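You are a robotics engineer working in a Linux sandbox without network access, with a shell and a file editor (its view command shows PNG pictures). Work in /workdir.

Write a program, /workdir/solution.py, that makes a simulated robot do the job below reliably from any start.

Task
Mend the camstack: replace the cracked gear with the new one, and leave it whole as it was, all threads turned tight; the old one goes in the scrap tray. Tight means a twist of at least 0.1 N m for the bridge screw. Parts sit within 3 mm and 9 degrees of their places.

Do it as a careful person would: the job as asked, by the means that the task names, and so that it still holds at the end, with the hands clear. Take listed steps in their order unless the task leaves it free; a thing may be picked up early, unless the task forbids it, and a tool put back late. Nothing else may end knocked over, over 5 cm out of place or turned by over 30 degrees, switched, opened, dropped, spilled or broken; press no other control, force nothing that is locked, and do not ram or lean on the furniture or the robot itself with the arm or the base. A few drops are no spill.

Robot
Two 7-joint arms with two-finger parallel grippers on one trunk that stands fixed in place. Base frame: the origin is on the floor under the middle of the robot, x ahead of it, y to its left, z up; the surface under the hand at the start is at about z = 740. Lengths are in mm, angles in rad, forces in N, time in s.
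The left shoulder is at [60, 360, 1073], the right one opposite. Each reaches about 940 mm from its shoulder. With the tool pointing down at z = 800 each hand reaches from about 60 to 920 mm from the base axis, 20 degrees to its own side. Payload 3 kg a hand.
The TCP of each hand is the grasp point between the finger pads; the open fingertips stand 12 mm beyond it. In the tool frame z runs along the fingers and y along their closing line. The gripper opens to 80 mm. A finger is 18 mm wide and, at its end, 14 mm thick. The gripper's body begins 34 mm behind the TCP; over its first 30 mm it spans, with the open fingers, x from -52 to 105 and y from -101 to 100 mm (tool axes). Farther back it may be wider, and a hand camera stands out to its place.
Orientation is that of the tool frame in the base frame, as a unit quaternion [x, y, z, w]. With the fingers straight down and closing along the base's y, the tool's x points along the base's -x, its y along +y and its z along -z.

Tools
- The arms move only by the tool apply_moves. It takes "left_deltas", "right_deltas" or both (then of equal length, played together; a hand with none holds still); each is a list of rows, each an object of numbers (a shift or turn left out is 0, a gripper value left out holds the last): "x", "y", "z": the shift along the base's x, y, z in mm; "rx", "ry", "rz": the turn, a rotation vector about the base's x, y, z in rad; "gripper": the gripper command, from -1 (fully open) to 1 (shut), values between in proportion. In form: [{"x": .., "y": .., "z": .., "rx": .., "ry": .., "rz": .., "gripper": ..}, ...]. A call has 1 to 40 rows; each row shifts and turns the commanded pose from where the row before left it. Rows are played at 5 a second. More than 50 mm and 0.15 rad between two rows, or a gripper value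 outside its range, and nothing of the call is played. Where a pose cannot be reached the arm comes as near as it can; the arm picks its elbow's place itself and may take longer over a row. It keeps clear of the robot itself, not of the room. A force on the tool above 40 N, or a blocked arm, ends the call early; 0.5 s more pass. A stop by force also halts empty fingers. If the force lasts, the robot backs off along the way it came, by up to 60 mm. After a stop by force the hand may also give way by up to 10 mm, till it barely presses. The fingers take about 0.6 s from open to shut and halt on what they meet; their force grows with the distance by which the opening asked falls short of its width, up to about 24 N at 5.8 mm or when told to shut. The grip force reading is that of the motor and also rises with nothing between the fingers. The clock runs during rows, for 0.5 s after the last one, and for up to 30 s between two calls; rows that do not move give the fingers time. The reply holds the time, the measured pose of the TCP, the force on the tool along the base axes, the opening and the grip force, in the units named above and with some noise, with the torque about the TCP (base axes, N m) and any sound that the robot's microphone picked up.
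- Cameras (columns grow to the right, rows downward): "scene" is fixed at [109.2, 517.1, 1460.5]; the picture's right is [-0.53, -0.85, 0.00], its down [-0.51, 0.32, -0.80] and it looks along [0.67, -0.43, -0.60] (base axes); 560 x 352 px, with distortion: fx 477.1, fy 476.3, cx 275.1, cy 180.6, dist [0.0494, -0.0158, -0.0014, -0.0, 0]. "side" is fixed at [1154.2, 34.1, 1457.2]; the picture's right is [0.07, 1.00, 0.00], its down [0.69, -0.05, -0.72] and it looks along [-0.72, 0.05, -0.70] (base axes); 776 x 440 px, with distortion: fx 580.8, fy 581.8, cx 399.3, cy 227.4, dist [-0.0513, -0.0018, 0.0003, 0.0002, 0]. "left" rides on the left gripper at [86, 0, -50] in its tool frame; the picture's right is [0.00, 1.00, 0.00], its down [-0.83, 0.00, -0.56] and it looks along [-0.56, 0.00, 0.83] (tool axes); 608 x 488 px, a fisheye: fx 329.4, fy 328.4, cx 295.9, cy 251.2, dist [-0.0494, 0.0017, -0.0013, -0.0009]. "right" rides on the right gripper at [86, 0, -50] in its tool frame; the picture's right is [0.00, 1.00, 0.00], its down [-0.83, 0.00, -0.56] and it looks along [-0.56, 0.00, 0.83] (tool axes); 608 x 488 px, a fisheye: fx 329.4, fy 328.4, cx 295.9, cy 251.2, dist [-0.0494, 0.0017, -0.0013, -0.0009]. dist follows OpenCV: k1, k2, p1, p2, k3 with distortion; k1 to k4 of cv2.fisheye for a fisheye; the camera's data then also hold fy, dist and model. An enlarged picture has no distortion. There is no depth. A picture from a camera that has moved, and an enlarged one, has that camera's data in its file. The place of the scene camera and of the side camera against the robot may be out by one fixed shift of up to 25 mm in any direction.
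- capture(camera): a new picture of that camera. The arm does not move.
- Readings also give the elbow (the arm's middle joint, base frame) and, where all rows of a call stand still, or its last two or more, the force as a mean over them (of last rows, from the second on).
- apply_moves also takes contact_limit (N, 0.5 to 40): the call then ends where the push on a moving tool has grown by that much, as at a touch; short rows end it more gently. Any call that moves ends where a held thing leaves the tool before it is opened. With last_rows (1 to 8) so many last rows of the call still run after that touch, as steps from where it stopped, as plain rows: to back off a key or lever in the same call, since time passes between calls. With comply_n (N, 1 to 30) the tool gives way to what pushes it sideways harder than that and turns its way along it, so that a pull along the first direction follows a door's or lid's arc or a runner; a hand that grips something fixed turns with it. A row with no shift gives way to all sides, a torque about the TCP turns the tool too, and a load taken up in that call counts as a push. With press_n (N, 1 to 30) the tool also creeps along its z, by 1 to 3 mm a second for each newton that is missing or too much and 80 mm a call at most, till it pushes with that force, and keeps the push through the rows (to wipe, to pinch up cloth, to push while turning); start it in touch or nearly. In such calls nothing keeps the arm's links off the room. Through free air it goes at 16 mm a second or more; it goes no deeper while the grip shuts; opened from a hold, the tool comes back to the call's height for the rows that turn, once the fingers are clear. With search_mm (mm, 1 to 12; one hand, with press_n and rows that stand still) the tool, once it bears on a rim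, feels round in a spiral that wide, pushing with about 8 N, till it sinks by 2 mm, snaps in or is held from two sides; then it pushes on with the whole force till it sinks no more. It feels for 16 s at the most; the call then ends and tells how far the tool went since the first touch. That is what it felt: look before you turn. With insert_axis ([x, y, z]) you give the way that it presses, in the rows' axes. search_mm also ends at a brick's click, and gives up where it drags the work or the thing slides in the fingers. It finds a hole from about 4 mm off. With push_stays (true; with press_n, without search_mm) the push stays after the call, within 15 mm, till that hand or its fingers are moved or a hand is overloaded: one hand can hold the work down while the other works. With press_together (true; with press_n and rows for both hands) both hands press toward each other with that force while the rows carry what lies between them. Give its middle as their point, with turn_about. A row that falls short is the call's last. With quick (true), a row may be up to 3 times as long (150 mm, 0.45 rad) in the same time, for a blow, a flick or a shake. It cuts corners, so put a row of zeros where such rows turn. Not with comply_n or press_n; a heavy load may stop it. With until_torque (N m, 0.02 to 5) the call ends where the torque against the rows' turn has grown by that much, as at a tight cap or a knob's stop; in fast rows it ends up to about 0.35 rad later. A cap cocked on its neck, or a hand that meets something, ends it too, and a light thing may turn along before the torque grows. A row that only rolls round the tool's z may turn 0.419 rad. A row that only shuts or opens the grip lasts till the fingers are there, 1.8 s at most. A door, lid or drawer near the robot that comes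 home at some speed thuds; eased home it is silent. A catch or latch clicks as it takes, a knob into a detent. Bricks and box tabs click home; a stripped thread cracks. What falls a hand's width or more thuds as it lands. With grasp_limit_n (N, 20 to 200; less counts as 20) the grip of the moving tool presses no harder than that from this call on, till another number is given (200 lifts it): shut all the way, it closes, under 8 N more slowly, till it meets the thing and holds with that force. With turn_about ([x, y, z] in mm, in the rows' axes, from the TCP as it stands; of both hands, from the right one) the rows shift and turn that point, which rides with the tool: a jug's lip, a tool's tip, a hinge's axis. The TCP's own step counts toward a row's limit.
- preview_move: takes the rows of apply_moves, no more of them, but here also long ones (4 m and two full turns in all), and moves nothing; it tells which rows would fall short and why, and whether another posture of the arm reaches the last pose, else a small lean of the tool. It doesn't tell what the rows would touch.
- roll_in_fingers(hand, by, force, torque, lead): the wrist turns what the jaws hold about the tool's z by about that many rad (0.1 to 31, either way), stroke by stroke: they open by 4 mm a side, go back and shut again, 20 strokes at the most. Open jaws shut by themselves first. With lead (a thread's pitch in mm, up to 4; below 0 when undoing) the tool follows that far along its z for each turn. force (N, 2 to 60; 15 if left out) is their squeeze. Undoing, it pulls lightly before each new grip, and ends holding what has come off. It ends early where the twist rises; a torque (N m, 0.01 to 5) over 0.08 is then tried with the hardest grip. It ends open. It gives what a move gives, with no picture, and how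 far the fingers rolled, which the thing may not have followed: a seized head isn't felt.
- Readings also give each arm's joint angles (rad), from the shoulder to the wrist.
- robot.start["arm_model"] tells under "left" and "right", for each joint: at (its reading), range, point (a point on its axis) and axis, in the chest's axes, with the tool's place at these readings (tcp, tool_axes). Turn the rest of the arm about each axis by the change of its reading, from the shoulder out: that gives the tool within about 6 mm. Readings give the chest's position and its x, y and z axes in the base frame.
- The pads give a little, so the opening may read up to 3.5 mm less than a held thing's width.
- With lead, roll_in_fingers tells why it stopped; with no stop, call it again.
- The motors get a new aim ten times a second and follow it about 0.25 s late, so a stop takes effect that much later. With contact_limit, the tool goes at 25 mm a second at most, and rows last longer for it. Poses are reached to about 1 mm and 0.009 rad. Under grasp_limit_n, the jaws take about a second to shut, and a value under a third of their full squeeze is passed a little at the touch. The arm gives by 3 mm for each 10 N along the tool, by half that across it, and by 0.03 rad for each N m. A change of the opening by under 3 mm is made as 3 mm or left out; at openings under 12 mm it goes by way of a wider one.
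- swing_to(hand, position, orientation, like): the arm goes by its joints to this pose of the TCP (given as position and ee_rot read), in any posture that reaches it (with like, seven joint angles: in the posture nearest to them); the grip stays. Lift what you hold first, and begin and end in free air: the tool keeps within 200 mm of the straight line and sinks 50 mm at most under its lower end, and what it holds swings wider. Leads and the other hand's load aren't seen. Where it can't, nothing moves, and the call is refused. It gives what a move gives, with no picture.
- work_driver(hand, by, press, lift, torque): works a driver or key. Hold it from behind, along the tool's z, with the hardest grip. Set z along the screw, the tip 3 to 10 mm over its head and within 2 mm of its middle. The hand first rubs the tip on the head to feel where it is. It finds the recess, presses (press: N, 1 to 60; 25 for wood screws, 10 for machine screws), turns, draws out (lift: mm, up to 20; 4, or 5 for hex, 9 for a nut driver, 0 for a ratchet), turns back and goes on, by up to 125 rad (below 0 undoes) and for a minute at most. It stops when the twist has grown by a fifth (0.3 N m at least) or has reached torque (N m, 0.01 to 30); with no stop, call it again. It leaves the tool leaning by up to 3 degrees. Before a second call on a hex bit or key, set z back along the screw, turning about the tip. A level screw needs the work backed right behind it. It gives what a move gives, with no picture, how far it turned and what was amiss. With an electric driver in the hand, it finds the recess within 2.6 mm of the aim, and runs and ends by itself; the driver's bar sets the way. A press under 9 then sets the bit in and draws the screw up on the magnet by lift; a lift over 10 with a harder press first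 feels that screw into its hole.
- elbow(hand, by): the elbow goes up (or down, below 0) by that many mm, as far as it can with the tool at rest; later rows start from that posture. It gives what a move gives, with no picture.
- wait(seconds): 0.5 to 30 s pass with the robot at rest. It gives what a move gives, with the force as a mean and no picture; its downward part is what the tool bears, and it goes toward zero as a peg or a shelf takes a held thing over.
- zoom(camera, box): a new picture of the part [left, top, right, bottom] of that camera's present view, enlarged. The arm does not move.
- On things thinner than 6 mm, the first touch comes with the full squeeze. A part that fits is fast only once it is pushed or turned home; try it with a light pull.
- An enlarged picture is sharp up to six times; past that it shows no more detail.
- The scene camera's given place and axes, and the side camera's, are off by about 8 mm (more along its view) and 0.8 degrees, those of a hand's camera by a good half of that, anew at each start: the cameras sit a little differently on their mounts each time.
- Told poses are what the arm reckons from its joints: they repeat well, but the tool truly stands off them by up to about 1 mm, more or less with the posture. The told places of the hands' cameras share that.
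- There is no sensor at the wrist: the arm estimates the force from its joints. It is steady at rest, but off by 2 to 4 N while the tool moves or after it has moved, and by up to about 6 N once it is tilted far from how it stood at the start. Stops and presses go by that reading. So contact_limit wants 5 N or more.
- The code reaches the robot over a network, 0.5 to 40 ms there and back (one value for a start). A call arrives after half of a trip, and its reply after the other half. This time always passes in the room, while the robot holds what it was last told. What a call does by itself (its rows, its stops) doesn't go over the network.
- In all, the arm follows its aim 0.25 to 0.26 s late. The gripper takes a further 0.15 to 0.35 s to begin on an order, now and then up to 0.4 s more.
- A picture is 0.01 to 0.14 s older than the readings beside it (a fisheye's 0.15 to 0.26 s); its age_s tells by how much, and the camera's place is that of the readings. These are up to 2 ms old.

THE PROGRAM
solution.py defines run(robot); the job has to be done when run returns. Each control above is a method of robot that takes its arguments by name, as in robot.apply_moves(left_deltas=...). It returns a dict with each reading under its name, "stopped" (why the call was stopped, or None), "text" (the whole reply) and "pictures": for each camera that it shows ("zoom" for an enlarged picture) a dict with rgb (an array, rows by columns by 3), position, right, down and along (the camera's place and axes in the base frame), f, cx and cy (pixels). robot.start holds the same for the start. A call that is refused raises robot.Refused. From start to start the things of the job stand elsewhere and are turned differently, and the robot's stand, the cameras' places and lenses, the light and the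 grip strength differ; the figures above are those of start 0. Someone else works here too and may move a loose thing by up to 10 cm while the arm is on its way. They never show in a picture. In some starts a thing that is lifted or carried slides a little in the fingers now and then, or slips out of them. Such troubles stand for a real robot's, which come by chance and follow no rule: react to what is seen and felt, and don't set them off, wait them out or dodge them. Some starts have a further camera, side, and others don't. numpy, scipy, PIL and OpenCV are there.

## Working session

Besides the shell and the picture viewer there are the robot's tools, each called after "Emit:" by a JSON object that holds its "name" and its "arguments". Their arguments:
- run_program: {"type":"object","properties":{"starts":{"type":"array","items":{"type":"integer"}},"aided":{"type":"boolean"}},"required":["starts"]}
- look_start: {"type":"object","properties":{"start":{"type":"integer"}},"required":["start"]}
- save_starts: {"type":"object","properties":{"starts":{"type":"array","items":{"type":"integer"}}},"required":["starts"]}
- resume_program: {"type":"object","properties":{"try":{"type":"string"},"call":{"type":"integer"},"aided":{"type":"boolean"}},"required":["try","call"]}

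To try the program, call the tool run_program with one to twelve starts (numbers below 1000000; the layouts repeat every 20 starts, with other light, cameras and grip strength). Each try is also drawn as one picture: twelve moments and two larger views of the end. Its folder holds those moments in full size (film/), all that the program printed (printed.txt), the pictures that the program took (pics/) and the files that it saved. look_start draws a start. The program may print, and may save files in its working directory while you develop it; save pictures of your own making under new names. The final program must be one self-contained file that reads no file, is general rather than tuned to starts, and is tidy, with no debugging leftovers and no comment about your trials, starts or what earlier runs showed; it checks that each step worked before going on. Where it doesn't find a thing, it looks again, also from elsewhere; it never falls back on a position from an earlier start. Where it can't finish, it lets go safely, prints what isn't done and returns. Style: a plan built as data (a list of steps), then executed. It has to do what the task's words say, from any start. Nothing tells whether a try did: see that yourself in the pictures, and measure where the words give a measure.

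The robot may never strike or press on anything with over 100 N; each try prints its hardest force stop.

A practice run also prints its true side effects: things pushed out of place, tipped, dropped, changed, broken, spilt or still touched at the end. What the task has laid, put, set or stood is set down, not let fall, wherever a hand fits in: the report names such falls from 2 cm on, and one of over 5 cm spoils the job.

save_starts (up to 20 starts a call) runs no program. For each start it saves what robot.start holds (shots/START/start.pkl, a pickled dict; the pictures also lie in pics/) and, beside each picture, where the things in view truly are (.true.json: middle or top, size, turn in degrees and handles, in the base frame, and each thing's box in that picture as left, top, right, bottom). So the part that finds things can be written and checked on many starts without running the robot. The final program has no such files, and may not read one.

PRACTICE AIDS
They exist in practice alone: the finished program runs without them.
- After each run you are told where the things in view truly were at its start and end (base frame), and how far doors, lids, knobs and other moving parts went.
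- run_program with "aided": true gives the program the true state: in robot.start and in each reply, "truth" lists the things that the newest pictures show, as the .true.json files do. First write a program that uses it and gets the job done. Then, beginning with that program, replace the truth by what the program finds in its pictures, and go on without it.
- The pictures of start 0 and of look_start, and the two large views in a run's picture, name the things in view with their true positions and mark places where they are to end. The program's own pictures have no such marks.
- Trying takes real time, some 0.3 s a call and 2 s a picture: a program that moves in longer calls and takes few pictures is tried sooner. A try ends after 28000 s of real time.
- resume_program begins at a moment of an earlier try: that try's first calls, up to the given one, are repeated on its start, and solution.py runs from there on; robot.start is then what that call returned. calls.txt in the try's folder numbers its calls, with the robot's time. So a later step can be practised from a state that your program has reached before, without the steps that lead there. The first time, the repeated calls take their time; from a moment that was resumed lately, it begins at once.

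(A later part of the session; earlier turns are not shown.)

```bash
cd /workdir && cat src/a_head.py src/b_shapes.py
```

```text
"""Mend the camstack: swap its cracked gear for the new one and screw it together again.

The left hand does the assembly and turns the screws. The right hand fetches the
screwdriver and moves whatever lies beyond the left hand's reach. Things are found by
matching their edges in the pictures of the hand cameras, which are first calibrated on the
finger pads and the camstack. Lengths are in mm, angles in rad, and a pose is a 4 x 4 matrix.
"""
from dataclasses import dataclass, field, replace
from functools import cached_property
from itertools import product
from math import acos, atan2, ceil, cos, hypot, pi, radians, sin

import cv2
import numpy as np
from scipy.optimize import least_squares
from scipy.spatial.transform import Rotation


class Failed(Exception):
    """A step could not be done."""


# ---------------------------------------------------------------- geometry

UP = np.array([0.0, 0.0, 1.0])
FINGERS_DOWN = np.diag([-1.0, 1.0, -1.0, 1.0])


def pose(position=(0, 0, 0), turn=(0, 0, 0)):
    """The pose with this position and rotation vector."""
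    result = np.eye(4)
    result[:3, :3] = Rotation.from_rotvec(turn).as_matrix()
    result[:3, 3] = position
    return result


def flat_pose(position, yaw=0.0):
    return pose(position, (0, 0, yaw))


def tool_pose(position, yaw, lean=(0, 0)):
    """Fingers down, turned by yaw, then leaning along the level vector lean by its length."""
    return pose(position, (lean[1], -lean[0], 0)) @ flat_pose((0, 0, 0), yaw) @ FINGERS_DOWN


def yaw_and_lean(tool):
    """The inverse of tool_pose."""
    along = tool[:3, 2]
    level = hypot(along[0], along[1])
    lean = along[:2] * atan2(level, -along[2]) / max(level, 1e-9)
    return yaw_of(pose(turn=(-lean[1], lean[0], 0)) @ tool @ FINGERS_DOWN), lean


def yaw_of(frame):
    return atan2(frame[1, 0], frame[0, 0])


def inverse(frame):
    return np.linalg.inv(frame)


def carry(frame, points):
    """Points given in a frame, in the axes that the frame is given in."""
    return np.asarray(points, float) @ frame[:3, :3].T + frame[:3, 3]


def shifted(frame, by):
    return pose(by) @ frame


def at_height(frame, z):
    return shifted(frame, UP * (z - frame[2, 3]))


def turn_between(first, second):
    return Rotation.from_matrix(second[:3, :3] @ first[:3, :3].T).as_rotvec()


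def heading(angle):
    return np.array([cos(angle), sin(angle)])


def wrap(angle, period=2 * pi):
    return (angle + period / 2) % period - period / 2


def norm(vectors):
    return np.linalg.norm(vectors, axis=-1)


def unit(vectors):
    return vectors / np.maximum(norm(vectors), 1e-9)[..., None]


# ---------------------------------------------------------------- what the things look like

# Colours as logarithms against the mat's: (red - green, blue - green), and a range of brightness.
COLOURS = {
    "mat": ((-0.01, 0.0), (-0.6, 0.3)),
    "white": ((-0.02, 0.09), (-0.25, 0.6)),
    "steel": ((-0.06, 0.12), (-0.9, 0.3)),
    "black": ((0.0, 0.07), (-2.5, -0.75)),
    "teal": ((-0.22, 0.19), (-1.4, -0.4)),
    "red": ((0.6, 0.09), (-1.6, 0.0)),
    "orange": ((0.28, -0.25), (-1.2, 0.2)),
    "yellow": ((0.1, -0.55), (-1.0, 0.2)),
    "green": ((-0.35, -0.15), (-1.4, 0.0)),
    "blue": ((-0.22, 0.58), (-1.4, 0.0)),
    "wood": ((0.33, -0.1), (-1.4, -0.4)),
}
ALWAYS, NEAR_SIDE, FAR_SIDE = 0, 1, -1


@dataclass(eq=False)
class Shape:
    """A thing in its own frame.

    Each row of edges holds a point, the edge's direction, and the side from which it is seen (or
    zeros). Each row of profile holds x, radius and direction of a body that is round about the x
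    axis. patches are points of known colour and solids are boxes (low corner, high corner).
    """
    name: str
    edges: np.ndarray
    patches: dict
    solids: list
    grain: float                # the smallest detail that can be trusted
    period: float = 2 * pi      # it looks the same when turned by this
    yaw_step: float = 0.17      # its colours tell its yaw to about this
    profile: np.ndarray = None
    lying: np.ndarray = field(default_factory=pose)   # its pose on the table
    mounted: object = None      # the shape that shows of it on the shaft
    tip: tuple = (0, 0, 0)      # the point of it that is aimed when it is held from behind,
    tip_shape: object = None    # and what then shows there, about that point in the tool's axes

    @property
    def corners(self):
        return np.array([(x, y, z) for low, high in self.solids
                         for x in (low[0], high[0]) for y in (low[1], high[1]) for z in (low[2], high[2])], float)

    def seen_from(self, eye):
        """The points and directions of the edges that show to an eye in the thing's frame."""
        edges = self.edges if self.profile is None else np.vstack([self.edges, contour(self.profile, eye)])
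        points, along, facing = np.split(edges, 3, axis=1)
        seen = ((facing * (eye - points)).sum(axis=1) >= 0) & in_sight(points, eye, self.solids)
        return points[seen], along[seen]


def in_sight(points, eye, solids):
    """For each point, whether none of the boxes hides it from the eye."""
    seen = np.ones(len(points), bool)
    for low, high in solids:
        ends = np.array([np.add(low, 1.0) - points, np.subtract(high, 1.0) - points]) / (eye - points + 1e-9)
        enters, leaves = ends.min(axis=0).max(axis=1), ends.max(axis=0).min(axis=1)
        seen &= (enters > leaves) | (enters < 0)
    return seen


def contour(profile, eye):
    """Edge rows for the outline that a round body shows to an eye."""
    x, radius, dx, dr = np.split(profile, 4, axis=1)
    axis, toward = np.array([1.0, 0, 0]), unit(eye * (0, 1, 1))
    cosine = (radius + dr / dx * (eye[0] - x)) / (eye @ toward)
    sine = np.sqrt(np.maximum(1 - cosine ** 2, 0))
    rows = []
    for side in (1, -1):
        outward = cosine * toward + side * sine * np.cross(axis, toward)
        points = x * axis + radius * outward
        along = unit(np.cross(dx * outward - dr * axis, eye - points))
        rows.append(np.c_[points, along, 0 * points][sine[:, 0] > 0])
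    return np.vstack(rows)


def spread(corners, spacing):
    """Evenly spaced points along an open polyline, with its direction at each."""
    corners = np.array(corners, float)
    sides = np.diff(corners, axis=0)
    run = np.r_[0, np.cumsum(norm(sides))]
    count = max(1, round(run[-1] / spacing))
    stations = (np.arange(count) + 0.5) * run[-1] / count
    side = np.searchsorted(run, stations) - 1
    return corners[side] + unit(sides[side]) * (stations - run[side])[:, None], unit(sides[side])


def line(corners, spacing, seen=ALWAYS):
    """Edge rows of a polyline that runs anticlockwise round the thing."""
    points, along = spread(corners, spacing)
    return np.c_[points, along, seen * np.cross(along, UP)]


def both_sides(corners, spacing):
    """Edge rows of a polyline and of its mirror image in y."""
    return np.vstack([line(np.multiply(corners, (1, side, 1)), spacing) for side in (1, -1)])


def turned(corners, spacing):
    """Profile rows of a polyline of (x, radius)."""
    points = spread(corners, spacing)[0]
    return np.c_[points, unit(np.gradient(points, axis=0))]


def band(x, radius, spacing):
    """Edge rows of a border between two colours that runs round the x axis."""
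    rows = line(ring(radius, x), spacing, NEAR_SIDE)
    return np.roll(rows.reshape(-1, 3, 3), 1, axis=2).reshape(-1, 9)


def rectangle(x, y, z):
    """A closed polyline round the ranges x and y; a single number stands for plus and minus."""
    (x0, x1), (y0, y1) = [v if isinstance(v, tuple) else (-v, v) for v in (x, y)]
    return [(x0, y0, z), (x1, y0, z), (x1, y1, z), (x0, y1, z), (x0, y0, z)]


def ring(radius, z, count=48, half=pi):
    """A polyline round the z axis, from -half to half; radius is a number or a function of the angle."""
    angles = np.linspace(-half, half, count + 1)
    radii = radius(angles) if callable(radius) else radius
    return np.c_[radii * np.cos(angles), radii * np.sin(angles), np.full(count + 1, z)]


def box(x, y, z):
    return tuple(zip(*[v if isinstance(v, tuple) else (-v, v) for v in (x, y, z)]))


def lobes(count, top, foot, inner, outer, phase=0.0):
    """The radius of a toothed disc; top and foot are a tooth's half widths in degrees."""
    return lambda angles: np.interp(np.degrees(abs(wrap(angles - radians(phase), 2 * pi / count))),
                                    (top, foot), (outer, inner))


def disc(name, colour, radius, height, straight=True):
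    """A cam or gear with its chamfered square hole. Only straight flanks show a clear lower rim."""
    rim = line(ring(radius, height, 720), 0.9)
    edges = [rim, line(rectangle(6.25, 6.25, height), 0.6), line(rectangle(5.3, 5.3, height - 1), 0.6, FAR_SIDE)]
    if straight:
        edges.append(line(ring(radius, HUB_HEIGHT, 720), 0.9, NEAR_SIDE))
    patches = {colour: np.vstack([ring(19, height, 10)[1:], ring(10.5, height, 4)[1:]]), "mat": ring(42, 0, 12)[1:]}
    shape = Shape(name, np.vstack(edges), patches, [box(26, 26, (0, height))], 0.3, pi / 2, pi / 2)
    return replace(shape, mounted=replace(shape, edges=rim))


CAM_HEIGHT, GEAR_HEIGHT, HUB_HEIGHT = 11.0, 14.0, 3.0
CAMS = [disc("blue cam", "blue", lambda a: 23.2 + 1.8 * np.cos(8 * a), CAM_HEIGHT),
        disc("green cam", "green", lobes(4, 6.5, 17.5, 21.4, 25), CAM_HEIGHT),
        disc("yellow cam", "yellow", lambda a: 21.4 + 3.6 * abs(np.cos(2 * a)), CAM_HEIGHT),
        disc("red cam", "red", lobes(12, 4.9, 10.1, 21.4, 25), CAM_HEIGHT)]
NEW_GEAR, OLD_GEAR = [disc(name, colour, lobes(32, 1.4, 4.2, 23.2, 26, 4.2), GEAR_HEIGHT, straight=False)
                      for name, colour in (("new gear", "white"), ("cracked gear", "orange"))]

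# In the camstack's frame x points away from its label, y along the bridge, z up from the table.
GEAR_SEAT, BRIDGE_SEAT, BRIDGE_HEIGHT, SCREW_Y, HEAD_HEIGHT = 24.0, 83.0, 8.0, 52.0, 4.0
BRIDGE_TOP = BRIDGE_SEAT + BRIDGE_HEIGHT
SHOULDER = 82.0   # here the square shaft ends in a round pin


def bridge_edges(z):
    return np.vstack([line(rectangle(11, 64, z + BRIDGE_HEIGHT), 2), line(rectangle(11, 64, z), 3, NEAR_SIDE),
                      line(ring(4, z + BRIDGE_HEIGHT), 1)])


CAMSTACK = Shape("camstack",
                 np.vstack([line(rectangle(50, 85, 6.6), 4, FAR_SIDE), line(rectangle(50, 85, 1.5), 4, NEAR_SIDE),
                            line(rectangle((-47.7, -36.3), 45.1, 8.4), 2), bridge_edges(BRIDGE_SEAT)]),
                 {"teal": [(x, y, 6) for x in (-38, 0, 38) for y in (-77, 77)] + [(-38, y, 6) for y in (-58, 58)],
                  "mat": [(-58, y, 0) for y in (-70, -25, 25, 70)] + [(x, y, 0) for x in (-32, 32) for y in (-96, 96)],
                  "blue": [(x, 0, 82) for x in (-17, 17)]},
                 [box(50, 85, (0, 7)), box(13, 106, (0, 6)), box(33, 70, (0, GEAR_SEAT)),
                  box(25, 25, (0, BRIDGE_SEAT)), box(11, 64, (0, BRIDGE_TOP))], 0.5)
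BRIDGE = Shape("bridge", bridge_edges(0),
               {"steel": [(x, y, 8) for x in (-6, 6) for y in (-59, -36, -15, 15, 36, 59)],
                "mat": [(x, y, 0) for x in (-23, 23) for y in (-50, 0, 50)] + [(0, -76, 0), (0, 76, 0)]},
               [box(11, 64, (0, BRIDGE_HEIGHT))], 0.4, pi)

# The ends of the wide open fingers with their pads, in the tool frame.
PADS = Shape("finger pads", np.vstack([both_sides(edge, 0.4) for edge in (
    [(9, 41, 9.3), (9, 53, 9.3)], [(9, 49.1, 8.5), (9, 49.1, -5)], [(9, 53.9, 8.5), (9, 53.9, -5)],
    [(9, 56, -7), (9, 65.6, -21)], [(8, 48, -5.7), (-8, 48, -5.7)], [(-9, 41, -5.8), (-9, 47.5, -5.8)])]),
             {}, [box(9, y, (-5, 9)) for y in ((-54, -41), (41, 54))], 0.3)

# The screwdriver points along its x axis, and lies on its handle with the tip down.
DRIVER_END = 102.0
HANDLE = [(-102, 2), (-101, 7.5), (-98, 12), (-93, 15), (-86, 16), (-48, 16), (-38, 15.3), (-23, 12.5), (-16, 12),
          (-7, 12.8), (-2, 11.8), (0.6, 9), (1.5, 4)]
BIT = Shape("bit", np.vstack([both_sides([(0, 2.9, -10), (0, 2.9, -4.2), (0, 2.5, -3), (0, 0.6, -0.3)], 0.3),
                              both_sides([(2.6, 0, -3), (0.7, 0.55, -0.4)], 0.3),
                              both_sides([(0, 2.9, -30), (0, 2.9, -16)], 2), line(ring(2.9, -16), 0.35, NEAR_SIDE)]),
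            {}, [box(2, 2, (-30, -4))], 0.2)
DRIVER = Shape("screwdriver", np.vstack([band(-23.3, 12.5, 2), band(88, 2.8, 1.5)]),
               {"black": [(x, y, 8) for x in (-75, -55, -35) for y in (-5, 5)],
                "red": [(x, y, 6) for x in (-96, -15, -5) for y in (-5, 5)],
                "mat": [(x, y, -15) for x in (-75, -10, 30) for y in (-32, 32)]},
               [box((-102, 1.5), 17, 16), box((1.5, 102), 3, 3)], 1.0, yaw_step=0.12,
               profile=np.vstack([turned(HANDLE, 1.8), turned([(10, 2.8), (88, 2.8)], 8),
                                  turned([(88, 2.8), (97.5, 2.8), (100, 2), (102, 0.3)], 1.5)]),
               lying=pose((0, 0, 13.5), (0, 0.07, 0)), tip=(DRIVER_END, 0, 0), tip_shape=BIT)

# A screw stands on its tip, and of a standing one only the head shows.
SCREW_LENGTH, PITCH = 17.0, 1.0
HELD_SCREW = Shape("held screw", np.vstack([line(ring(4.5, -17), 0.5), line(ring(5.5, -12.9, half=0.9), 0.6),
                                            both_sides([(0, 3, -9), (0, 3, -0.7)], 0.5),
                                            line(ring(3, -0.7), 0.3, NEAR_SIDE)]),
                   {}, [box(4.6, 4.6, (-17, -13)), box(2, 2, (-13, 0))], 0.2)
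SCREWS = [Shape(name, np.vstack([line(ring(4.5, 17), 0.4), line(ring(5.5, 12.9), 0.6, NEAR_SIDE)]),
                {}, [box(4.6, 4.6, (0, SCREW_LENGTH))], 0.2, tip_shape=HELD_SCREW)
          for name in ("left screw", "right screw")]

TRAY_FLOOR, TRAY_RIM = 4.0, 28.0
TRAY = Shape("scrap tray", np.vstack([line(rectangle(55, 50, TRAY_RIM - 1), 4, FAR_SIDE),
                                      line(rectangle(52, 47, TRAY_RIM - 1), 4, NEAR_SIDE)]),
             {"red": spread(rectangle(47, 42, TRAY_RIM), 22)[0], "mat": spread(rectangle(72, 67, 10), 35)[0]},
             [box(55, 50, (0, 2))] + [box(55, y, (0, TRAY_RIM)) for y in ((-50, -47), (47, 50))]
             + [box(x, 50, (0, TRAY_RIM)) for x in ((-55, -52), (52, 55))], 1.2, pi, pi)
BLOCK_HEIGHT, BLOCK_HOLE = 11.0, 20.0
BLOCK = Shape("screw block", np.vstack([line(rectangle(40, 20, BLOCK_HEIGHT), 2), line(rectangle(40, 20, 0), 2, NEAR_SIDE),
                                        *[line(ring(3.5, BLOCK_HEIGHT) + (x, 0, 0), 1.5) for x in (-BLOCK_HOLE, BLOCK_HOLE)]]),
              {"wood": spread(rectangle(33, 13, 11), 20)[0], "mat": spread(rectangle(53, 33, 5), 30)[0]},
              [box(40, 20, (0, BLOCK_HEIGHT))], 0.5, pi)

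# The leaflet stands on its lower edge and leans back along its x axis.
LEAFLET = Shape("leaflet", line([(100, 210, 198), (0, 210, 0), (0, -210, 0), (100, -210, 198)], 8),
                {"white": [(6, y, 12) for y in range(-195, 196, 39)]
                          + [(z / 2, y, z) for y in (-202, 202) for z in (30, 60, 90)],
                 "mat": [(-9, y, 0) for y in range(-195, 196, 39)] + [(x, y, 0) for x in (5, 30) for y in (-222, 222)]},
                [box((z / 2 - 5, 193), 212, (z, z + 22)) for z in range(0, 264, 22)], 2.0, yaw_step=0.07)
```

```bash
cd /workdir && cat src/c_view.py src/d_hand.py
```

```text
# ---------------------------------------------------------------- pictures

def told_pose(picture):
    """The pose that a picture's data give for its camera."""
    axes = np.column_stack([picture[name] for name in ("right", "down", "along")])
    return pose(picture["position"], Rotation.from_matrix(axes).as_rotvec())


@dataclass
class View:
    """A hand camera's picture, with the tool's pose and opening and the camera's pose in the tool frame."""
    picture: dict
    tool: np.ndarray
    opening: float
    mount: np.ndarray

    @property
    def rgb(self):
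        return self.picture["rgb"]

    @cached_property
    def camera(self):
        return self.tool @ self.mount

    @property
    def eye(self):
        return self.camera[:3, 3]

    def past_fingers(self, points):
        """For each point in the base frame, whether it shows beside the fingers."""
        solids = [box(10, tuple(sorted(side * (self.opening / 2 + np.array(y)))), z) for side in (1, -1)
                  for y, z in (((-1, 15), (-7, 10.5)), ((7, 22), (-16, -5)), ((12, 27), (-34, -14)))]
        return in_sight(carry(inverse(self.tool), points), self.mount[:3, 3], solids)

    def project(self, points):
        """The pixels (column, row) of points in the base frame."""
        local = (np.asarray(points, float) - self.eye) @ self.camera[:3, :3]
        lens = self.picture
        if lens.get("model") == "fisheye":
            radius = np.maximum(norm(local[..., :2]), 1e-9)
            angle = np.minimum(np.arctan2(radius, local[..., 2]), 1.4)
            scale = angle * np.polyval([*lens["dist"][::-1], 1], angle ** 2) / radius
        else:
            scale = 1 / np.maximum(local[..., 2], 1e-3)
        focal = np.array([lens["f"], lens.get("fy", lens["f"])])
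        return local[..., :2] * scale[..., None] * focal + [lens["cx"], lens["cy"]]


def logarithm(rgb):
    return np.log(rgb.astype(np.float32) + 8)


def blurred(image, sigma):
    return cv2.GaussianBlur(image, (0, 0), sigma)


def sample(image, pixels, outside=0.0):
    """The image's values at an array of pixels with two leading axes."""
    return cv2.remap(image, pixels.astype(np.float32), None, cv2.INTER_LINEAR, borderValue=(outside,) * 4)


def grid(xs, ys, z):
    return np.stack(np.broadcast_arrays(np.asarray(xs)[:, None], np.asarray(ys)[None, :], z), axis=-1)


def likeness(view, mat, colour):
    """For each pixel, from 0 to 1, how well it has the named colour; mat is the mat's own."""
    tint, (darkest, brightest) = COLOURS[colour]
    image = blurred(logarithm(view.rgb), 1.0) - mat
    chroma, light = image[..., ::2] - image[..., 1:2], image.mean(axis=2)
    tint = np.array(tint, np.float32)
    strength = np.clip(chroma @ tint / (tint @ tint), 0.8, 1.8)
    miss = norm(chroma - strength[..., None] * tint) / (0.045 + 0.15 * norm(tint))
    return np.exp(-miss ** 2 - ((light - np.clip(light, darkest, brightest)) / 0.15) ** 2).astype(np.float32)


def colour_score(view, maps, shape, yaw, places):
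    """How well the shape's patches agree with the picture at each place of a grid."""
    score = 1.0
    for colour, points in shape.patches.items():
        points = carry(flat_pose((0, 0, 0), yaw) @ shape.lying, points)
        score = score * np.mean([sample(maps[colour], view.project(places + point)) for point in points], axis=0)
    return score ** (1 / len(shape.patches))


def candidates(view, mat, shape, places, yaws, count=3):
    """The poses on a grid of places at which the colours fit best, with their scores."""
    maps = {colour: likeness(view, mat, colour) for colour in shape.patches}
    scores = np.array([blurred(colour_score(view, maps, shape, yaw, places), 0.7) for yaw in yaws])
    found = []
    for _ in range(count):
        turn, i, j = np.unravel_index(scores.argmax(), scores.shape)
        found.append((float(scores[turn, i, j]), flat_pose(places[i, j], yaws[turn]) @ shape.lying))
        scores[:, norm(places - places[i, j]) < 40] = 0
    return found


def edge_field(view, sigma):
    """Each pixel's edge direction as a doubled angle, of length near 1 on a clear edge."""
    image = blurred(logarithm(view.rgb), sigma)
    slope = (cv2.Sobel(image, -1, 1, 0) + 1j * cv2.Sobel(image, -1, 0, 1)) * sigma / 8
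    edges = (slope ** 2).sum(axis=2) / ((abs(slope) ** 2).sum(axis=2) + 0.025 ** 2)
    return np.dstack([edges.real, edges.imag]).astype(np.float32)


def outline(view, shape, place):
    """The shape's visible edge points in its own frame, their pixels, and the edges' normals there."""
    points, along = shape.seen_from(carry(inverse(place), view.eye))
    if shape is not PADS:
        seen = view.past_fingers(carry(place, points))
        if seen.mean() > 0.3:
            points, along = points[seen], along[seen]
    pixels = view.project(carry(place, points))
    normals = unit(view.project(carry(place, points + 0.1 * along)) - pixels) @ [[0, 1], [-1, 0]]
    return points, pixels, normals


def pixels_per_mm(view, place):
    return view.picture["f"] / norm(place[:3, 3] - view.eye)


def edge_score(edges, pixels, normals):
    doubled = np.c_[normals[:, 0] ** 2 - normals[:, 1] ** 2, 2 * normals[:, 0] * normals[:, 1]]
    return np.einsum("ijk,jk->i", sample(edges, pixels), doubled) / len(normals)


def support(view, shape, place):
    """From 0 to 1, how much of the shape's outline the picture shows at this pose."""
    _, pixels, normals = outline(view, shape, place)
    edges = edge_field(view, max(1.2, 0.7 * shape.grain * pixels_per_mm(view, place)))
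    return float(edge_score(edges, pixels[None], normals)[0])


def search(view, shape, guess, reach, swing, axes=np.eye(3)[:2]):
    """The pose within reach (along two axes) and swing (about z) of guess whose edges fit best."""
    cell = max(2 * shape.grain, reach / 25)
    edges = edge_field(view, max(1.2, 0.6 * cell * pixels_per_mm(view, guess)))
    steps = np.arange(-ceil(reach / cell), ceil(reach / cell) + 1) * cell
    shifts = grid(steps, steps, 0)[..., :2].reshape(-1, 2) @ axes
    count = ceil(swing * abs(shape.corners[:, :2]).max() / cell / 1.3)
    best = (-1.0, guess)
    for yaw in np.linspace(-swing, swing, 2 * count + 1):
        place = guess @ flat_pose((0, 0, 0), yaw)
        points, _, normals = outline(view, shape, place)
        scores = edge_score(edges, view.project(carry(place, points) + shifts[:, None]), normals)
        if scores.max() > best[0]:
            best = (scores.max(), shifted(place, shifts[scores.argmax()]))
    return best[1]


def nearest_edges(view, shape, place, reach):
    """For each edge point of the shape, the clearest edge within reach along its normal."""
    points, pixels, normals = outline(view, shape, place)
    scale = pixels_per_mm(view, place)
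    image = blurred(logarithm(view.rgb), max(1.0, 0.15 * reach * scale))
    offsets = np.linspace(-1, 1, 41) * max(reach * scale, 3.0)
    across = pixels[:, None] + offsets[:, None] * normals[:, None]
    slope = norm(sample(image, across + normals[:, None], np.nan) - sample(image, across - normals[:, None], np.nan))
    slope = np.nan_to_num(slope)
    inner = slope[:, 1:-1]
    peaks = (inner > slope[:, :-2]) & (inner >= slope[:, 2:])
    worth = peaks * np.sqrt(inner) * np.exp(-(offsets[1:-1] / offsets[-1]) ** 2)
    index, rows = worth.argmax(axis=1) + 1, np.arange(len(points))
    before, peak, after = (slope[rows, index + k] for k in (-1, 0, 1))
    fine = np.clip((after - before) / (4 * peak - 2 * before - 2 * after + 1e-9), -0.5, 0.5)
    targets = pixels + (offsets[index] + fine * (offsets[1] - offsets[0]))[:, None] * normals
    weights = (worth.max(axis=1) > 0) * peak / (peak + 0.06) / scale
    return points, targets, normals * weights[:, None]


def fit(sightings, limits, reach):
    """The numbers, each of about its limit at most, with which the shapes' edges fit the pictures'.

    sightings turns the numbers into a list of (view, shape, pose). reach is how far the edges may
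    be off at first, in grains.
    """
    def misses(values):
        scaled = np.concatenate([((view.project(carry(place, points)) - targets) * normals).sum(axis=1) / shape.grain
                                 for (view, shape, place), (points, targets, normals)
                                 in zip(sightings(values * limits), matches)]) / (0.3 * width)
        return np.r_[np.sign(scaled) * np.sqrt(np.log1p(scaled ** 2)), values]

    values = np.zeros(len(limits))
    for width in np.geomspace(reach, 1.5, 3 + round(reach / 3)):
        matches = [nearest_edges(view, shape, place, width * shape.grain)
                   for view, shape, place in sightings(values * limits)]
        values = least_squares(misses, values, method="lm", max_nfev=200).x
    return values * limits


FLAT = (20, 20, 0, 0, 0, 0.3)


def step_pose(steps):
    return pose(steps[:3], steps[3:6])


def refine(view, shape, guess, freedom=FLAT):
    """The pose whose edges fit best; freedom says how far each shift and turn of guess may be off."""
    return guess @ step_pose(fit(lambda steps: [(view, shape, guess @ step_pose(steps))], freedom, 4))


def calibration(views, guess):
    """The camstack's pose and the camera's mount, from pictures that show the camstack and the finger pads."""
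    def sightings(steps):
        moved = [replace(view, mount=view.mount @ step_pose(steps[6:])) for view in views]
        return [(view, CAMSTACK, guess @ step_pose(steps)) for view in moved] + [(view, PADS, view.tool) for view in moved]

    view, _, place = sightings(fit(sightings, (*FLAT, 3, 3, 3, 0.01, 0.01, 0.01), 8))[0]
    return place, view.mount
# ---------------------------------------------------------------- the hands

FINGERTIP = 12.3     # beyond the TCP
PALM = 34.0          # behind the TCP
WRIST_BACK = 207.0   # the wrist's centre lies this far behind the TCP ...
WRIST_SIDE = 88.0    # ... and this far beside the tool's axis
ARM_LENGTH = 716.0   # from the shoulder to the wrist's centre, just short of full stretch
UPPER_ARM, FOREARM = 326.0, 393.0
FOREARM_CRANK = 0.21  # the forearm's axis stands this much steeper than the line from the elbow to the wrist
OVERLAP = 160.0      # each hand keeps within this of its own side
YAW_RANGE = radians(155)

HAND_BODY = np.vstack([spread(outline, 12)[0] for outline in (
    rectangle(30, 100, -PALM), rectangle(15, 80, -PALM), rectangle(32, 102, -65), rectangle(32, 102, -95),
    rectangle((-52, 0), 20, -45), rectangle((0, 100), 18, -PALM - 3), rectangle((0, 107), 20, -65),
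    ring(58, -130), ring(58, -170), ring(58, -210), ring(58, -260))])


def fingers(opening):
    """Points on the edges of both fingers, in the tool frame."""
    side = spread([(0, FINGERTIP), (14, FINGERTIP), (15, -6), (26, -20), (27, -PALM)], 5)[0]
    return np.array([(x, sign * (opening / 2 + y), z) for x in (-9, 9) for sign in (-1, 1)
                     for y, z in [(0, FINGERTIP), (14, FINGERTIP), *side]])


class Hand:
    """One arm with its gripper and camera, and what it holds."""

    def __init__(self, robot, name, readings):
        self.robot, self.name, self.readings = robot, name, readings
        self.side = 1 if name == "left" else -1
        self.shoulder = np.add(readings["chest position"], (60, 360 * self.side, 0))
        self.lens = robot.start["pictures"][name]
        self.mount = inverse(self.tool) @ told_pose(self.lens)
        self.first_posture = readings[name + "_joint angles"]
        self.load = None     # the shape in the fingers,
        self.grip = None     # how it was taken,
        self.held = None     # and its pose in the tool frame

    @property
    def tool(self):
        turn = Rotation.from_quat(self.readings[self.name + "_ee_rot"]).as_rotvec()
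        return pose(self.readings[self.name + "_position"], turn)

    @property
    def width(self):
        return self.readings[self.name + "_grip_width"]

    @property
    def tip(self):
        """The tip of the load, in the tool frame."""
        return carry(self.held, self.load.tip)

    @property
    def hull(self):
        """Points all over the hand and its load, in the tool frame."""
        load = [carry(self.held, self.load.corners)] if self.load else []
        return np.vstack([HAND_BODY, fingers(self.width), *load])

    @property
    def parked(self):
        position = (480, 400 * self.side, 1060)
        return tool_pose(position, self.easy_yaw(position))

    def bearing(self, position):
        """The direction from the shoulder to a place."""
        return atan2(position[1] - self.shoulder[1], position[0] - self.shoulder[0])

    def easy_yaw(self, position):
        """The yaw at which the wrist is in the middle of its range."""
        return self.bearing(position) - self.side * pi / 4

    def wrist_angle(self, tool):
        return wrap(yaw_and_lean(tool)[0] - self.easy_yaw(tool[:3, 3]))

    def spare_reach(self, tool):
        wrist = carry(inverse(tool), self.shoulder) + UP * WRIST_BACK
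        return ARM_LENGTH - hypot(norm(wrist[:2]) - WRIST_SIDE, wrist[2])

    def reaches(self, tool):
        return self.spare_reach(tool) >= 0 and abs(self.wrist_angle(tool)) <= YAW_RANGE \
            and self.side * tool[1, 3] > -OVERLAP

    def wrist_bend(self, tool):
        """About how far the tool is from pointing along the forearm or above it, where the wrist flips over."""
        wrist, lean = carry(tool, -UP * WRIST_BACK), yaw_and_lean(tool)[1]
        out, up = norm((wrist - self.shoulder)[:2]) - WRIST_SIDE, wrist[2] - self.shoulder[2]
        span, bearing = hypot(out, up), self.bearing(wrist)
        forearm = atan2(out, -up) - acos(min(1, (FOREARM ** 2 + span ** 2 - UPPER_ARM ** 2) / (2 * FOREARM * span)))
        below = forearm - FOREARM_CRANK - lean @ heading(bearing)
        return hypot(max(below, 0), lean @ heading(bearing + pi / 2)) + 0.7 * min(below, 0)

    def aimed(self, point, probe=(0, 0, 0), turn=0.0):
        """The pose that brings a point of the tool, probe, to point, as upright as the reach allows."""
        for lean in np.arange(0, 0.5, 0.005):
            tool = tool_pose((0, 0, 0), self.easy_yaw(point) + turn, lean * heading(self.bearing(point)))
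            tool = shifted(tool, point - carry(tool, probe))
            if self.spare_reach(tool) >= 0:
                break
        return tool

    def path(self, start, goal, step=45.0):
        """Poses along the straight line; the wrist turns the way that keeps it in its range."""
        ends = [np.r_[tool[:3, 3], self.easy_yaw(tool[:3, 3]) + self.wrist_angle(tool), yaw_and_lean(tool)[1]]
                for tool in (start, goal)]
        change = ends[1] - ends[0]
        count = max(1, ceil(norm(change[:3]) / step), ceil((abs(change[3]) + norm(change[4:])) / 0.14))
        return [tool_pose(p[:3], p[3], p[4:]) for p in np.linspace(*ends, count + 1)]

    def call(self, control, **arguments):
        reply = getattr(self.robot, control)(**arguments)
        self.readings.update(reply)
        return reply

    def play(self, rows, **options):
        return self.call("apply_moves", **{self.name + "_deltas": rows}, **options)

    def move(self, goal, step=45.0, opening=None, touch=None):
        """Go to goal. With touch (N), stop at a contact. Tells whether the hand got there."""
        path = self.path(self.tool, goal, step)
        rows = [dict(zip(("x", "y", "z", "rx", "ry", "rz"), map(float, (*(b - a)[:3, 3], *turn_between(a, b)))))
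                for a, b in zip(path, path[1:])] + ([] if touch else [{}])
        if opening is not None:
            rows[0]["gripper"] = 1 - opening / 40
        for first in range(0, len(rows), 40):
            if self.play(rows[first:first + 40], **({"contact_limit": touch} if touch else {}))["stopped"]:
                return False
        return norm((self.tool - goal)[:3, 3]) < 6 and norm(turn_between(goal, self.tool)) < 0.05

    def swing(self, goal):
        """Go to goal by the joints, into a posture like the first one."""
        self.call("swing_to", hand=self.name, position=goal[:3, 3].tolist(), like=self.first_posture,
                  orientation=Rotation.from_matrix(goal[:3, :3]).as_quat().tolist())

    def unwind(self):
        """Roll the wrist back to the middle of its range, the way it came."""
        turn = self.tool[:3, 2] * self.side * (self.readings[self.name + "_joint angles"][6] + pi / 4)
        self.play([dict(zip(("rx", "ry", "rz"), map(float, turn / 10)))] * 10 + [{}])

    def open_to(self, opening):
        self.play([{"gripper": 1 - opening / 40}, {}])

    def view(self, picture):
        return View(picture, self.tool, self.width, self.mount)

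    def capture(self):
        return self.view(self.call("capture", camera=self.name)["pictures"][self.name])

    def zoom(self, points, margin):
        """An enlarged picture of the points and of margin (mm) around them."""
        whole = self.view(self.lens)
        pixels = whole.project(points)
        low, high = pixels.min(axis=0), pixels.max(axis=0)
        half = (high - low).max() / 2 + margin * self.lens["f"] / norm(points - whole.eye).min()
        if half > 200:
            return self.capture()
        half = max(half, 30)
        centre = np.clip((low + high) / 2, half, np.array(self.lens["rgb"].shape[1::-1]) - half)
        box = [int(v) for v in (*(centre - half), *(centre + half))]
        return self.view(self.call("zoom", camera=self.name, box=box)["pictures"]["zoom"])


# ---------------------------------------------------------------- ways to take the things

@dataclass(eq=False)
class Grip:
    """The tool's pose in a thing's frame, what the fingers read on it, and how wide they open for it."""
    tool: np.ndarray
    width: float
    opening: float


def side_grips(height, yaws, pitches, width, opening, ys=(0,)):
    """Grips on a flat thing. A pitch raises the camera's side, and the fingertips stay off the table."""
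    return [Grip(flat_pose((0, y, 1.8 + FINGERTIP * cos(pitch) + 9 * sin(pitch) if pitch else height), yaw)
                 @ pose(turn=(0, pitch, 0)) @ FINGERS_DOWN, width, opening)
            for pitch, yaw, y in product(np.radians(pitches), np.radians(yaws), ys)]


def driver_grips(xs, yaws, rolls, width, opening):
    """Grips across the lying screwdriver, drawn back till the fingertips stay off the table."""
    grips = []
    for roll, x, yaw in product(np.radians(rolls), xs, np.radians(yaws)):
        tool = pose((x, 0, 0), (roll, 0, 0)) @ flat_pose((0, 0, 0), yaw) @ FINGERS_DOWN
        lowest = carry(DRIVER.lying @ tool, fingers(opening))[:, 2].min()
        grips.append(Grip(tool @ pose((0, 0, min(0, lowest - 1.2) / cos(roll))), width, opening))
    return grips


def grip_from_behind(height, width):
    """Takes a part that lies too deep on the shaft for the palm: leaning, between the two posts."""
    return Grip(tool_pose((-7, 0, height), pi, (radians(40), 0)), width, width + 4.2)


GEAR_WIDTH, CAM_WIDTH, BRIDGE_WIDTH = 50.8, 48.7, 21.7
ALL_ROUND = range(0, 360, 15)
SHAFT_GRIPS = driver_grips([20], [0], [0], 5, 24) + driver_grips([20], [0], [6, -6, 12, -12, 17, -17], 5, 18)
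WORKING_GRIP = Grip(pose((PALM - DRIVER_END, 0, 0), (0, pi / 2, 0)), 33, 54)
SCREW_GRIP = Grip(pose(UP * (SCREW_LENGTH + 6.5)) @ FINGERS_DOWN, 9.5, 20)
FITTING_GRIPS = {NEW_GEAR: side_grips(19.5, ALL_ROUND, [0], GEAR_WIDTH, 64),
                 BRIDGE: side_grips(14.2, [-90], [0], BRIDGE_WIDTH, 38),
                 **{cam: side_grips(14.2, [-90], [0], CAM_WIDTH, 62) for cam in CAMS}}
ANY_GRIPS = {DRIVER: SHAFT_GRIPS + driver_grips([-55, -72], [0, 180], [0, 8, -8, 16, -16, 21, -21, 25, -25], 33, 44),
             BRIDGE: side_grips(14.2, [-90, 90], [0, 15, 30, 45], BRIDGE_WIDTH, 36, (0, 28, -28, 54, -54)),
             **{gear: side_grips(19.5, ALL_ROUND, range(0, 41, 5), GEAR_WIDTH, 64) for gear in (NEW_GEAR, OLD_GEAR)},
             **{cam: side_grips(14.2, range(0, 360, 90), [0, 15, 30, 45], CAM_WIDTH, 62) for cam in CAMS}}
```

```bash
cd /workdir && cat src/e_worker.py
```

```text
# ---------------------------------------------------------------- finding and moving things

WORK_AREA = (np.arange(420, 1010, 5), np.arange(-500, 540, 5))
LOOKOUTS = [("left", (590, 230, 1090), 0), ("right", (620, -230, 1090), 0), ("left", (680, 20, 1070), -90),
            ("right", (680, -120, 1070), 90), ("left", (520, 200, 1050), -160)]
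HOVER = 90.0       # the hand looks at a thing from this far before it takes it
CARRY = 115.0      # on the way, everything stays this high over the table
LEAST_BEND = 0.22  # things are set aside where the wrist stays bent by this much
SEEN = 0.6         # this much of an outline has to show,
IN_HAND = 0.45     # or this much where fingers or the shaft hide some of it;
CERTAIN = 0.72     # with this much no other guess is tried
SLIDES = [pose((0, 0, out), (0, tilt, 0)) for out in (0, 3, 6) for tilt in (0, 0.08, -0.08, 0.2, -0.2)]
TILTS = [(0, 0, 0), (0, 0.08, 0), (0, -0.08, 0), (0.08, 0, 0), (-0.08, 0, 0), (0, 0.16, 0), (0, -0.16, 0)]


class Worker:
    """Finds things on the table, takes them and puts them down."""

    def __init__(self, robot):
        readings = dict(robot.start)
        self.left, self.right = self.hands = [Hand(robot, name, readings) for name in ("left", "right")]
        self.table = 740.0
        self.places = {}      # where the things lie that no hand holds
        self.strayed = set()  # those that may no longer be there

    # ----- room

    def clearance(self, points, ignoring=()):
        """The distance from the points to the nearest thing."""
        gaps = [99.0]
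        for shape, place in self.places.items():
            if shape not in ignoring:
                local = carry(inverse(place), points)
                gaps += [norm(local - np.clip(local, low, high)).min() for low, high in shape.solids]
        return min(gaps)

    def merit(self, hand, tool, opening, ignoring):
        """How good a pose is for taking or leaving a thing; None if the hand cannot go there."""
        if not hand.reaches(tool):
            return None
        hull = np.vstack([HAND_BODY, fingers(opening)])
        swept = np.vstack([carry(tool, hull - UP * back) for back in (0, 20, 40, 65, HOVER)])
        room = min(self.clearance(swept, ignoring), carry(tool, HAND_BODY)[:, 2].min() - self.table)
        if room < 2.5:
            return None
        return min(room, 12) - 25 * norm(yaw_and_lean(tool)[1]) - abs(hand.wrist_angle(tool))

    def best_target(self, hand, held, opening, targets, ignoring):
        """Of poses for a held thing, the one at which the hand has most room, or None."""
        rated = [(self.merit(hand, target @ inverse(held), opening, ignoring), target) for target in targets]
        return max((pair for pair in rated if pair[0] is not None), key=lambda pair: pair[0], default=(0, None))[1]

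    def best_grip(self, shape, hands, grips, targets=None):
        """The best hand and grip for a lying thing that also serve at one of the targets, or None."""
        rated = [(self.merit(hand, self.places[shape] @ grip.tool, grip.opening, [shape]), hand, grip)
                 for hand in hands for grip in grips]
        rated = [(merit - 20 * bool(hand.load), hand, grip) for merit, hand, grip in rated if merit is not None]
        for _, hand, grip in sorted(rated, key=lambda choice: -choice[0]):
            if not targets or self.best_target(hand, inverse(grip.tool), grip.width + 6, targets, [shape]) is not None:
                return hand, grip
        return None

    # ----- moving about

    def go(self, hand, goal, **how):
        arrived = hand.move(goal, **how) or not hand.readings["stopped"] and hand.move(goal, **how)
        self.check_load(hand)
        if not arrived:
            stopped = hand.readings["stopped"]
            if not stopped:
                self.untangle(hand)
            raise Failed(f"the {hand.name} hand did not get to its aim ({stopped or 'it fell short'})")

    def untangle(self, hand):
        """Lift the hand clear and swing the arm out of a posture in which its joints are at their ends."""
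        hand.move(at_height(hand.tool, hand.parked[2, 3]))
        if carry(hand.tool, hand.hull)[:, 2].min() > self.table + CARRY + 50:
            hand.swing(hand.parked)

    def check_load(self, hand):
        if hand.load and hand.width < 0.6 * hand.grip.width:
            shape, hand.load = hand.load, None
            self.places[shape] = hand.tool @ hand.held
            self.strayed.add(shape)
            raise Failed(f"the {shape.name} has left the fingers")

    def travel(self, hand, goal, opening=None, alone=True):
        """Go up, across and down to goal, after the other hand has made way."""
        if alone:
            self.park(self.right if hand is self.left else self.left)
        hull, start = hand.hull, hand.tool
        if norm((goal - start)[:2, 3]) < 10 and norm(turn_between(start, goal)) < 0.05:
            return self.go(hand, goal, opening=opening)
        height = self.table + CARRY - min((hull @ tool[2, :3]).min() for tool in hand.path(start, goal))
        first, last = [at_height(tool, max(tool[2, 3], height)) for tool in (start, goal)]
        for detour in (0, 70, 140):
            route = [first, shifted(first, (-detour, 0, 0)), shifted(last, (-detour, 0, 0)), last]
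            poses = [tool for a, b in zip(route, route[1:]) for tool in hand.path(a, b)[1:-1]]
            if not poses or self.clearance(np.vstack([carry(tool, hull) for tool in poses])) > 8:
                break
        route = [start, *route, goal]
        for before, tool in zip(route, route[1:]):
            if not np.allclose(before, tool):
                self.go(hand, tool, opening=opening)

    def park(self, hand):
        if norm((hand.tool - hand.parked)[:3, 3]) > 30:
            self.travel(hand, hand.parked, alone=False)

    # ----- looking

    def on_table(self, shape, place):
        return flat_pose((*place[:2, 3], self.table), yaw_of(place)) @ shape.lying

    def inspect(self, hand, shape, guesses, reach, swing, axes=np.eye(3)[:2], freedom=FLAT, least=SEEN):
        """The thing's pose near one of the guesses, from an enlarged picture, or None if it is not there."""
        view = hand.zoom(np.vstack([carry(guess, shape.corners) for guess in guesses]), reach)
        found = None
        for guess in guesses:
            place = refine(view, shape, search(view, shape, guess, reach, swing, axes), freedom)
            score = support(view, shape, place)
            if score > least:
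                found, least = place, score + 0.02
            if score > CERTAIN:
                break
        return found

    def spot(self, hand, view, shape):
        """Search a whole picture for a thing that lies on the table; tells whether it was found."""
        spots = grid(*WORK_AREA, self.table)
        mat = np.nanmedian(sample(logarithm(view.rgb), view.project(spots[10:80, 40:160]), np.nan), axis=(0, 1))
        last_yaw = yaw_of(self.places[shape]) if shape in self.places else 0.0
        sweep = 0.5 if shape in (LEAFLET, CAMSTACK) else shape.period / 2
        count = int(sweep / shape.yaw_step)
        for score, guess in candidates(view, mat, shape, spots, last_yaw + np.arange(-count, count + 1) * shape.yaw_step):
            if score > 0.4:
                place = self.inspect(hand, shape, [guess], 12 + 8 * shape.grain, min(shape.yaw_step, shape.period / 2))
                if place is not None:
                    self.places[shape] = self.on_table(shape, place)
                    self.strayed.discard(shape)
                    return True
        return False

    def survey(self, shapes):
        """Look for things from one lookout after another; returns those that were not found."""
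        for name, position, yaw in LOOKOUTS:
            if shapes:
                hand = getattr(self, name)
                self.travel(hand, tool_pose(position, radians(yaw)), None if hand.load else 80)
                view = hand.capture()
                shapes = [shape for shape in shapes if not self.spot(hand, view, shape)]
        return shapes

    def find(self, *shapes):
        missing = self.survey(shapes)
        if missing:
            raise Failed(f"the {missing[0].name} is nowhere to be seen")

    def calibrate(self, name):
        """Measure how a hand's camera sits on its mount, from where the finger pads show in its picture."""
        hand = getattr(self, name)
        tool, camera = hand.tool, hand.tool @ hand.mount
        guesses = [shifted(tool, depth * camera[:3, 2]) for depth in sorted(range(-36, 37, 3), key=abs)]
        place = self.inspect(hand, PADS, guesses, 18, 0, camera[:3, :2].T, (5, 5, 5, 0, 0, 0.02), CERTAIN)
        if place is None:
            self.go(hand, shifted(tool, (0, 40 * hand.side, 0)), opening=80)
            raise Failed("the finger pads could not be made out")
        hand.mount = inverse(place) @ camera

    def look_again(self, hand, shape):
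        """Measure a thing from close by, and give up the present aim if it has been moved."""
        before = self.places[shape]
        if self.is_loose(shape):
            place = self.inspect(hand, shape, [before], 6 + 6 * shape.grain, 0.2)
        else:
            place = self.inspect(hand, shape.mounted or shape, [before], 2, 0.05, least=IN_HAND)
        if place is None:
            self.strayed.add(shape)
            raise Failed(f"the {shape.name} is not where it was")
        self.places[shape] = at_height(place, before[2, 3])

    def look_in_hand(self, hand):
        """Measure how the load sits in the fingers, which always hold it midway between them."""
        tool = hand.tool
        freedom = (3, 3, 3, 0, 0.05, 0.05) if hand.load is DRIVER else (5, 5, 5, 0.1, 0.1, 0.2)
        guesses = [tool @ slide @ hand.held for slide in SLIDES]
        place = self.inspect(hand, hand.load, guesses, 6, 0.12, tool[:3, :2].T, freedom, IN_HAND)
        if place is not None:
            held = inverse(tool) @ place
            hand.held = shifted(held, (0, -carry(held, hand.grip.tool[:3, 3])[1], 0))

    def look_at_tip(self, hand):
        """Measure where the tip of a load that is held from behind has got to, across the tool's axis."""
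        tool, before = hand.tool, hand.tip
        guesses = [tool @ pose(turn=tilt) @ pose(before) for tilt in TILTS]
        swing = 0.35 if hand.load is DRIVER else 0
        place = self.inspect(hand, hand.load.tip_shape, guesses, 8, swing, tool[:3, :2].T, (2, 2, 0, 0.1, 0.1, swing),
                             IN_HAND)
        if place is None:
            raise Failed(f"the tip of the {hand.load.name} could not be made out")
        tip = carry(inverse(tool), place[:3, 3])
        hand.held = pose(turn=np.cross(unit(before), unit(tip))) @ hand.held
        hand.held = shifted(hand.held, tip - hand.tip)

    # ----- taking and putting

    def pick(self, hand, shape, grip):
        if hand.load:
            self.set_aside(hand)
        back = pose((0, 0, -HOVER))
        self.travel(hand, self.places[shape] @ grip.tool @ back, grip.opening + 7)
        self.look_again(hand, shape)
        tool = self.places[shape] @ grip.tool
        self.go(hand, tool @ pose((0, 0, -45)), opening=grip.opening)
        hand.move(tool, touch=8 if self.is_loose(shape) else 16)
        if norm((hand.tool - tool)[:3, 3]) < 3:
            hand.open_to(0)
        if abs(hand.width - grip.width) > 3:
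            hand.open_to(grip.opening)
            self.go(hand, hand.tool @ back)
            raise Failed(f"the fingers did not get hold of the {shape.name}")
        hand.load, hand.grip = shape, grip
        hand.held = inverse(hand.tool) @ self.places.pop(shape)

    def let_go(self, hand):
        """Open the fingers a little and draw them back."""
        self.places[hand.load] = hand.tool @ hand.held
        hand.load = None
        hand.open_to(hand.width + 7)
        self.go(hand, hand.tool @ pose((0, 0, -HOVER)), step=25)

    def put(self, hand, target):
        """Set the load down at target, or on whatever bears it a little above that."""
        shape = hand.load
        self.travel(hand, shifted(target @ inverse(hand.held), UP * 40))
        self.look_in_hand(hand)
        tool = target @ inverse(hand.held)
        if hand.move(shifted(tool, UP * 10), step=5, touch=6):
            hand.move(shifted(tool, UP * -6), step=2, touch=6)
        self.check_load(hand)
        if hand.tool[2, 3] > tool[2, 3] + 8:
            self.go(hand, shifted(tool, UP * 60))
            self.strayed.update(thing for thing, place in self.places.items() if self.is_loose(thing))
            raise Failed(f"something is in the way of the {shape.name}")
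        self.let_go(hand)
        self.places[shape] = target
        self.look_again(hand, shape)

    def is_loose(self, shape):
        return shape is not CAMSTACK and self.places[shape][2, 3] < self.table + 20

    def set_aside(self, hand):
        """Put the load on a free spot of the table, within the reach of the hand that will want it."""
        shape, yaw = hand.load, yaw_of(hand.tool @ hand.held)
        if shape is DRIVER:
            near, yaw = (640, -300), pi / 2
        elif shape in (NEW_GEAR, OLD_GEAR) or hand is self.right:
            near = (540, 20)
        else:
            near = self.places[CAMSTACK][:2, 3] + (-160, 130)
        spots = grid(*WORK_AREA, self.table)[8::4, ::4].reshape(-1, 3)
        for spot, turn in product(spots[np.argsort(norm(spots[:, :2] - near))], (0, 0.4, 0.8)):
            target = flat_pose(spot, yaw + hand.side * turn) @ shape.lying
            footprint = carry(target, np.vstack([shape.corners, shape.edges[:, :3]]))
            if hand.wrist_bend(target @ inverse(hand.held)) > LEAST_BEND and self.clearance(footprint) > 36 and \
                    self.best_target(hand, hand.held, hand.grip.opening, [target], ()) is not None:
                return self.put(hand, target)
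        raise Failed(f"there is no room for the {shape.name}")

    def empty_hands(self):
        for hand in self.hands:
            if hand.load:
                self.set_aside(hand)

    def clear_hands(self):
        for hand in self.hands:
            self.park(hand)

    def holder(self, shape):
        return next((hand for hand in self.hands if hand.load is shape), None)

    def bring_within_reach(self, shape, hands, grips, targets=None):
        """A hand and grip for the thing; if none serves, it is first moved to where both hands reach."""
        self.find(*self.strayed)
        if not self.best_grip(shape, hands, grips, targets):
            choice = self.best_grip(shape, self.hands, ANY_GRIPS[shape])
            if not choice:
                raise Failed(f"no hand can get at the {shape.name}")
            self.pick(choice[0], shape, choice[1])
            self.set_aside(choice[0])
        choice = self.best_grip(shape, hands, grips, targets)
        if not choice:
            raise Failed(f"the {shape.name} cannot be taken as it has to be")
        return choice

    def fetch(self, shape, hand, grips):
        """See to it that the hand holds the thing with one of these grips."""
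        holder = self.holder(shape)
        if holder is hand and hand.grip in grips:
            return
        if holder:
            self.set_aside(holder)
        self.pick(hand, shape, self.bring_within_reach(shape, [hand], grips)[1])

    def deliver(self, shape, targets):
        """Put the thing down at the first of these groups of poses that a hand can serve."""
        everywhere = [target for group in targets for target in group]
        hand = self.holder(shape)
        if hand and self.best_target(hand, hand.held, hand.width + 7, everywhere, ()) is None:
            self.set_aside(hand)
        if not self.holder(shape):
            hand, grip = self.bring_within_reach(shape, self.hands, ANY_GRIPS[shape], everywhere)
            self.pick(hand, shape, grip)
        for group in targets:
            target = self.best_target(hand, hand.held, hand.width + 7, group, ())
            if target is not None:
                return self.put(hand, target)
        raise Failed(f"the {shape.name} cannot be put in its place")
```

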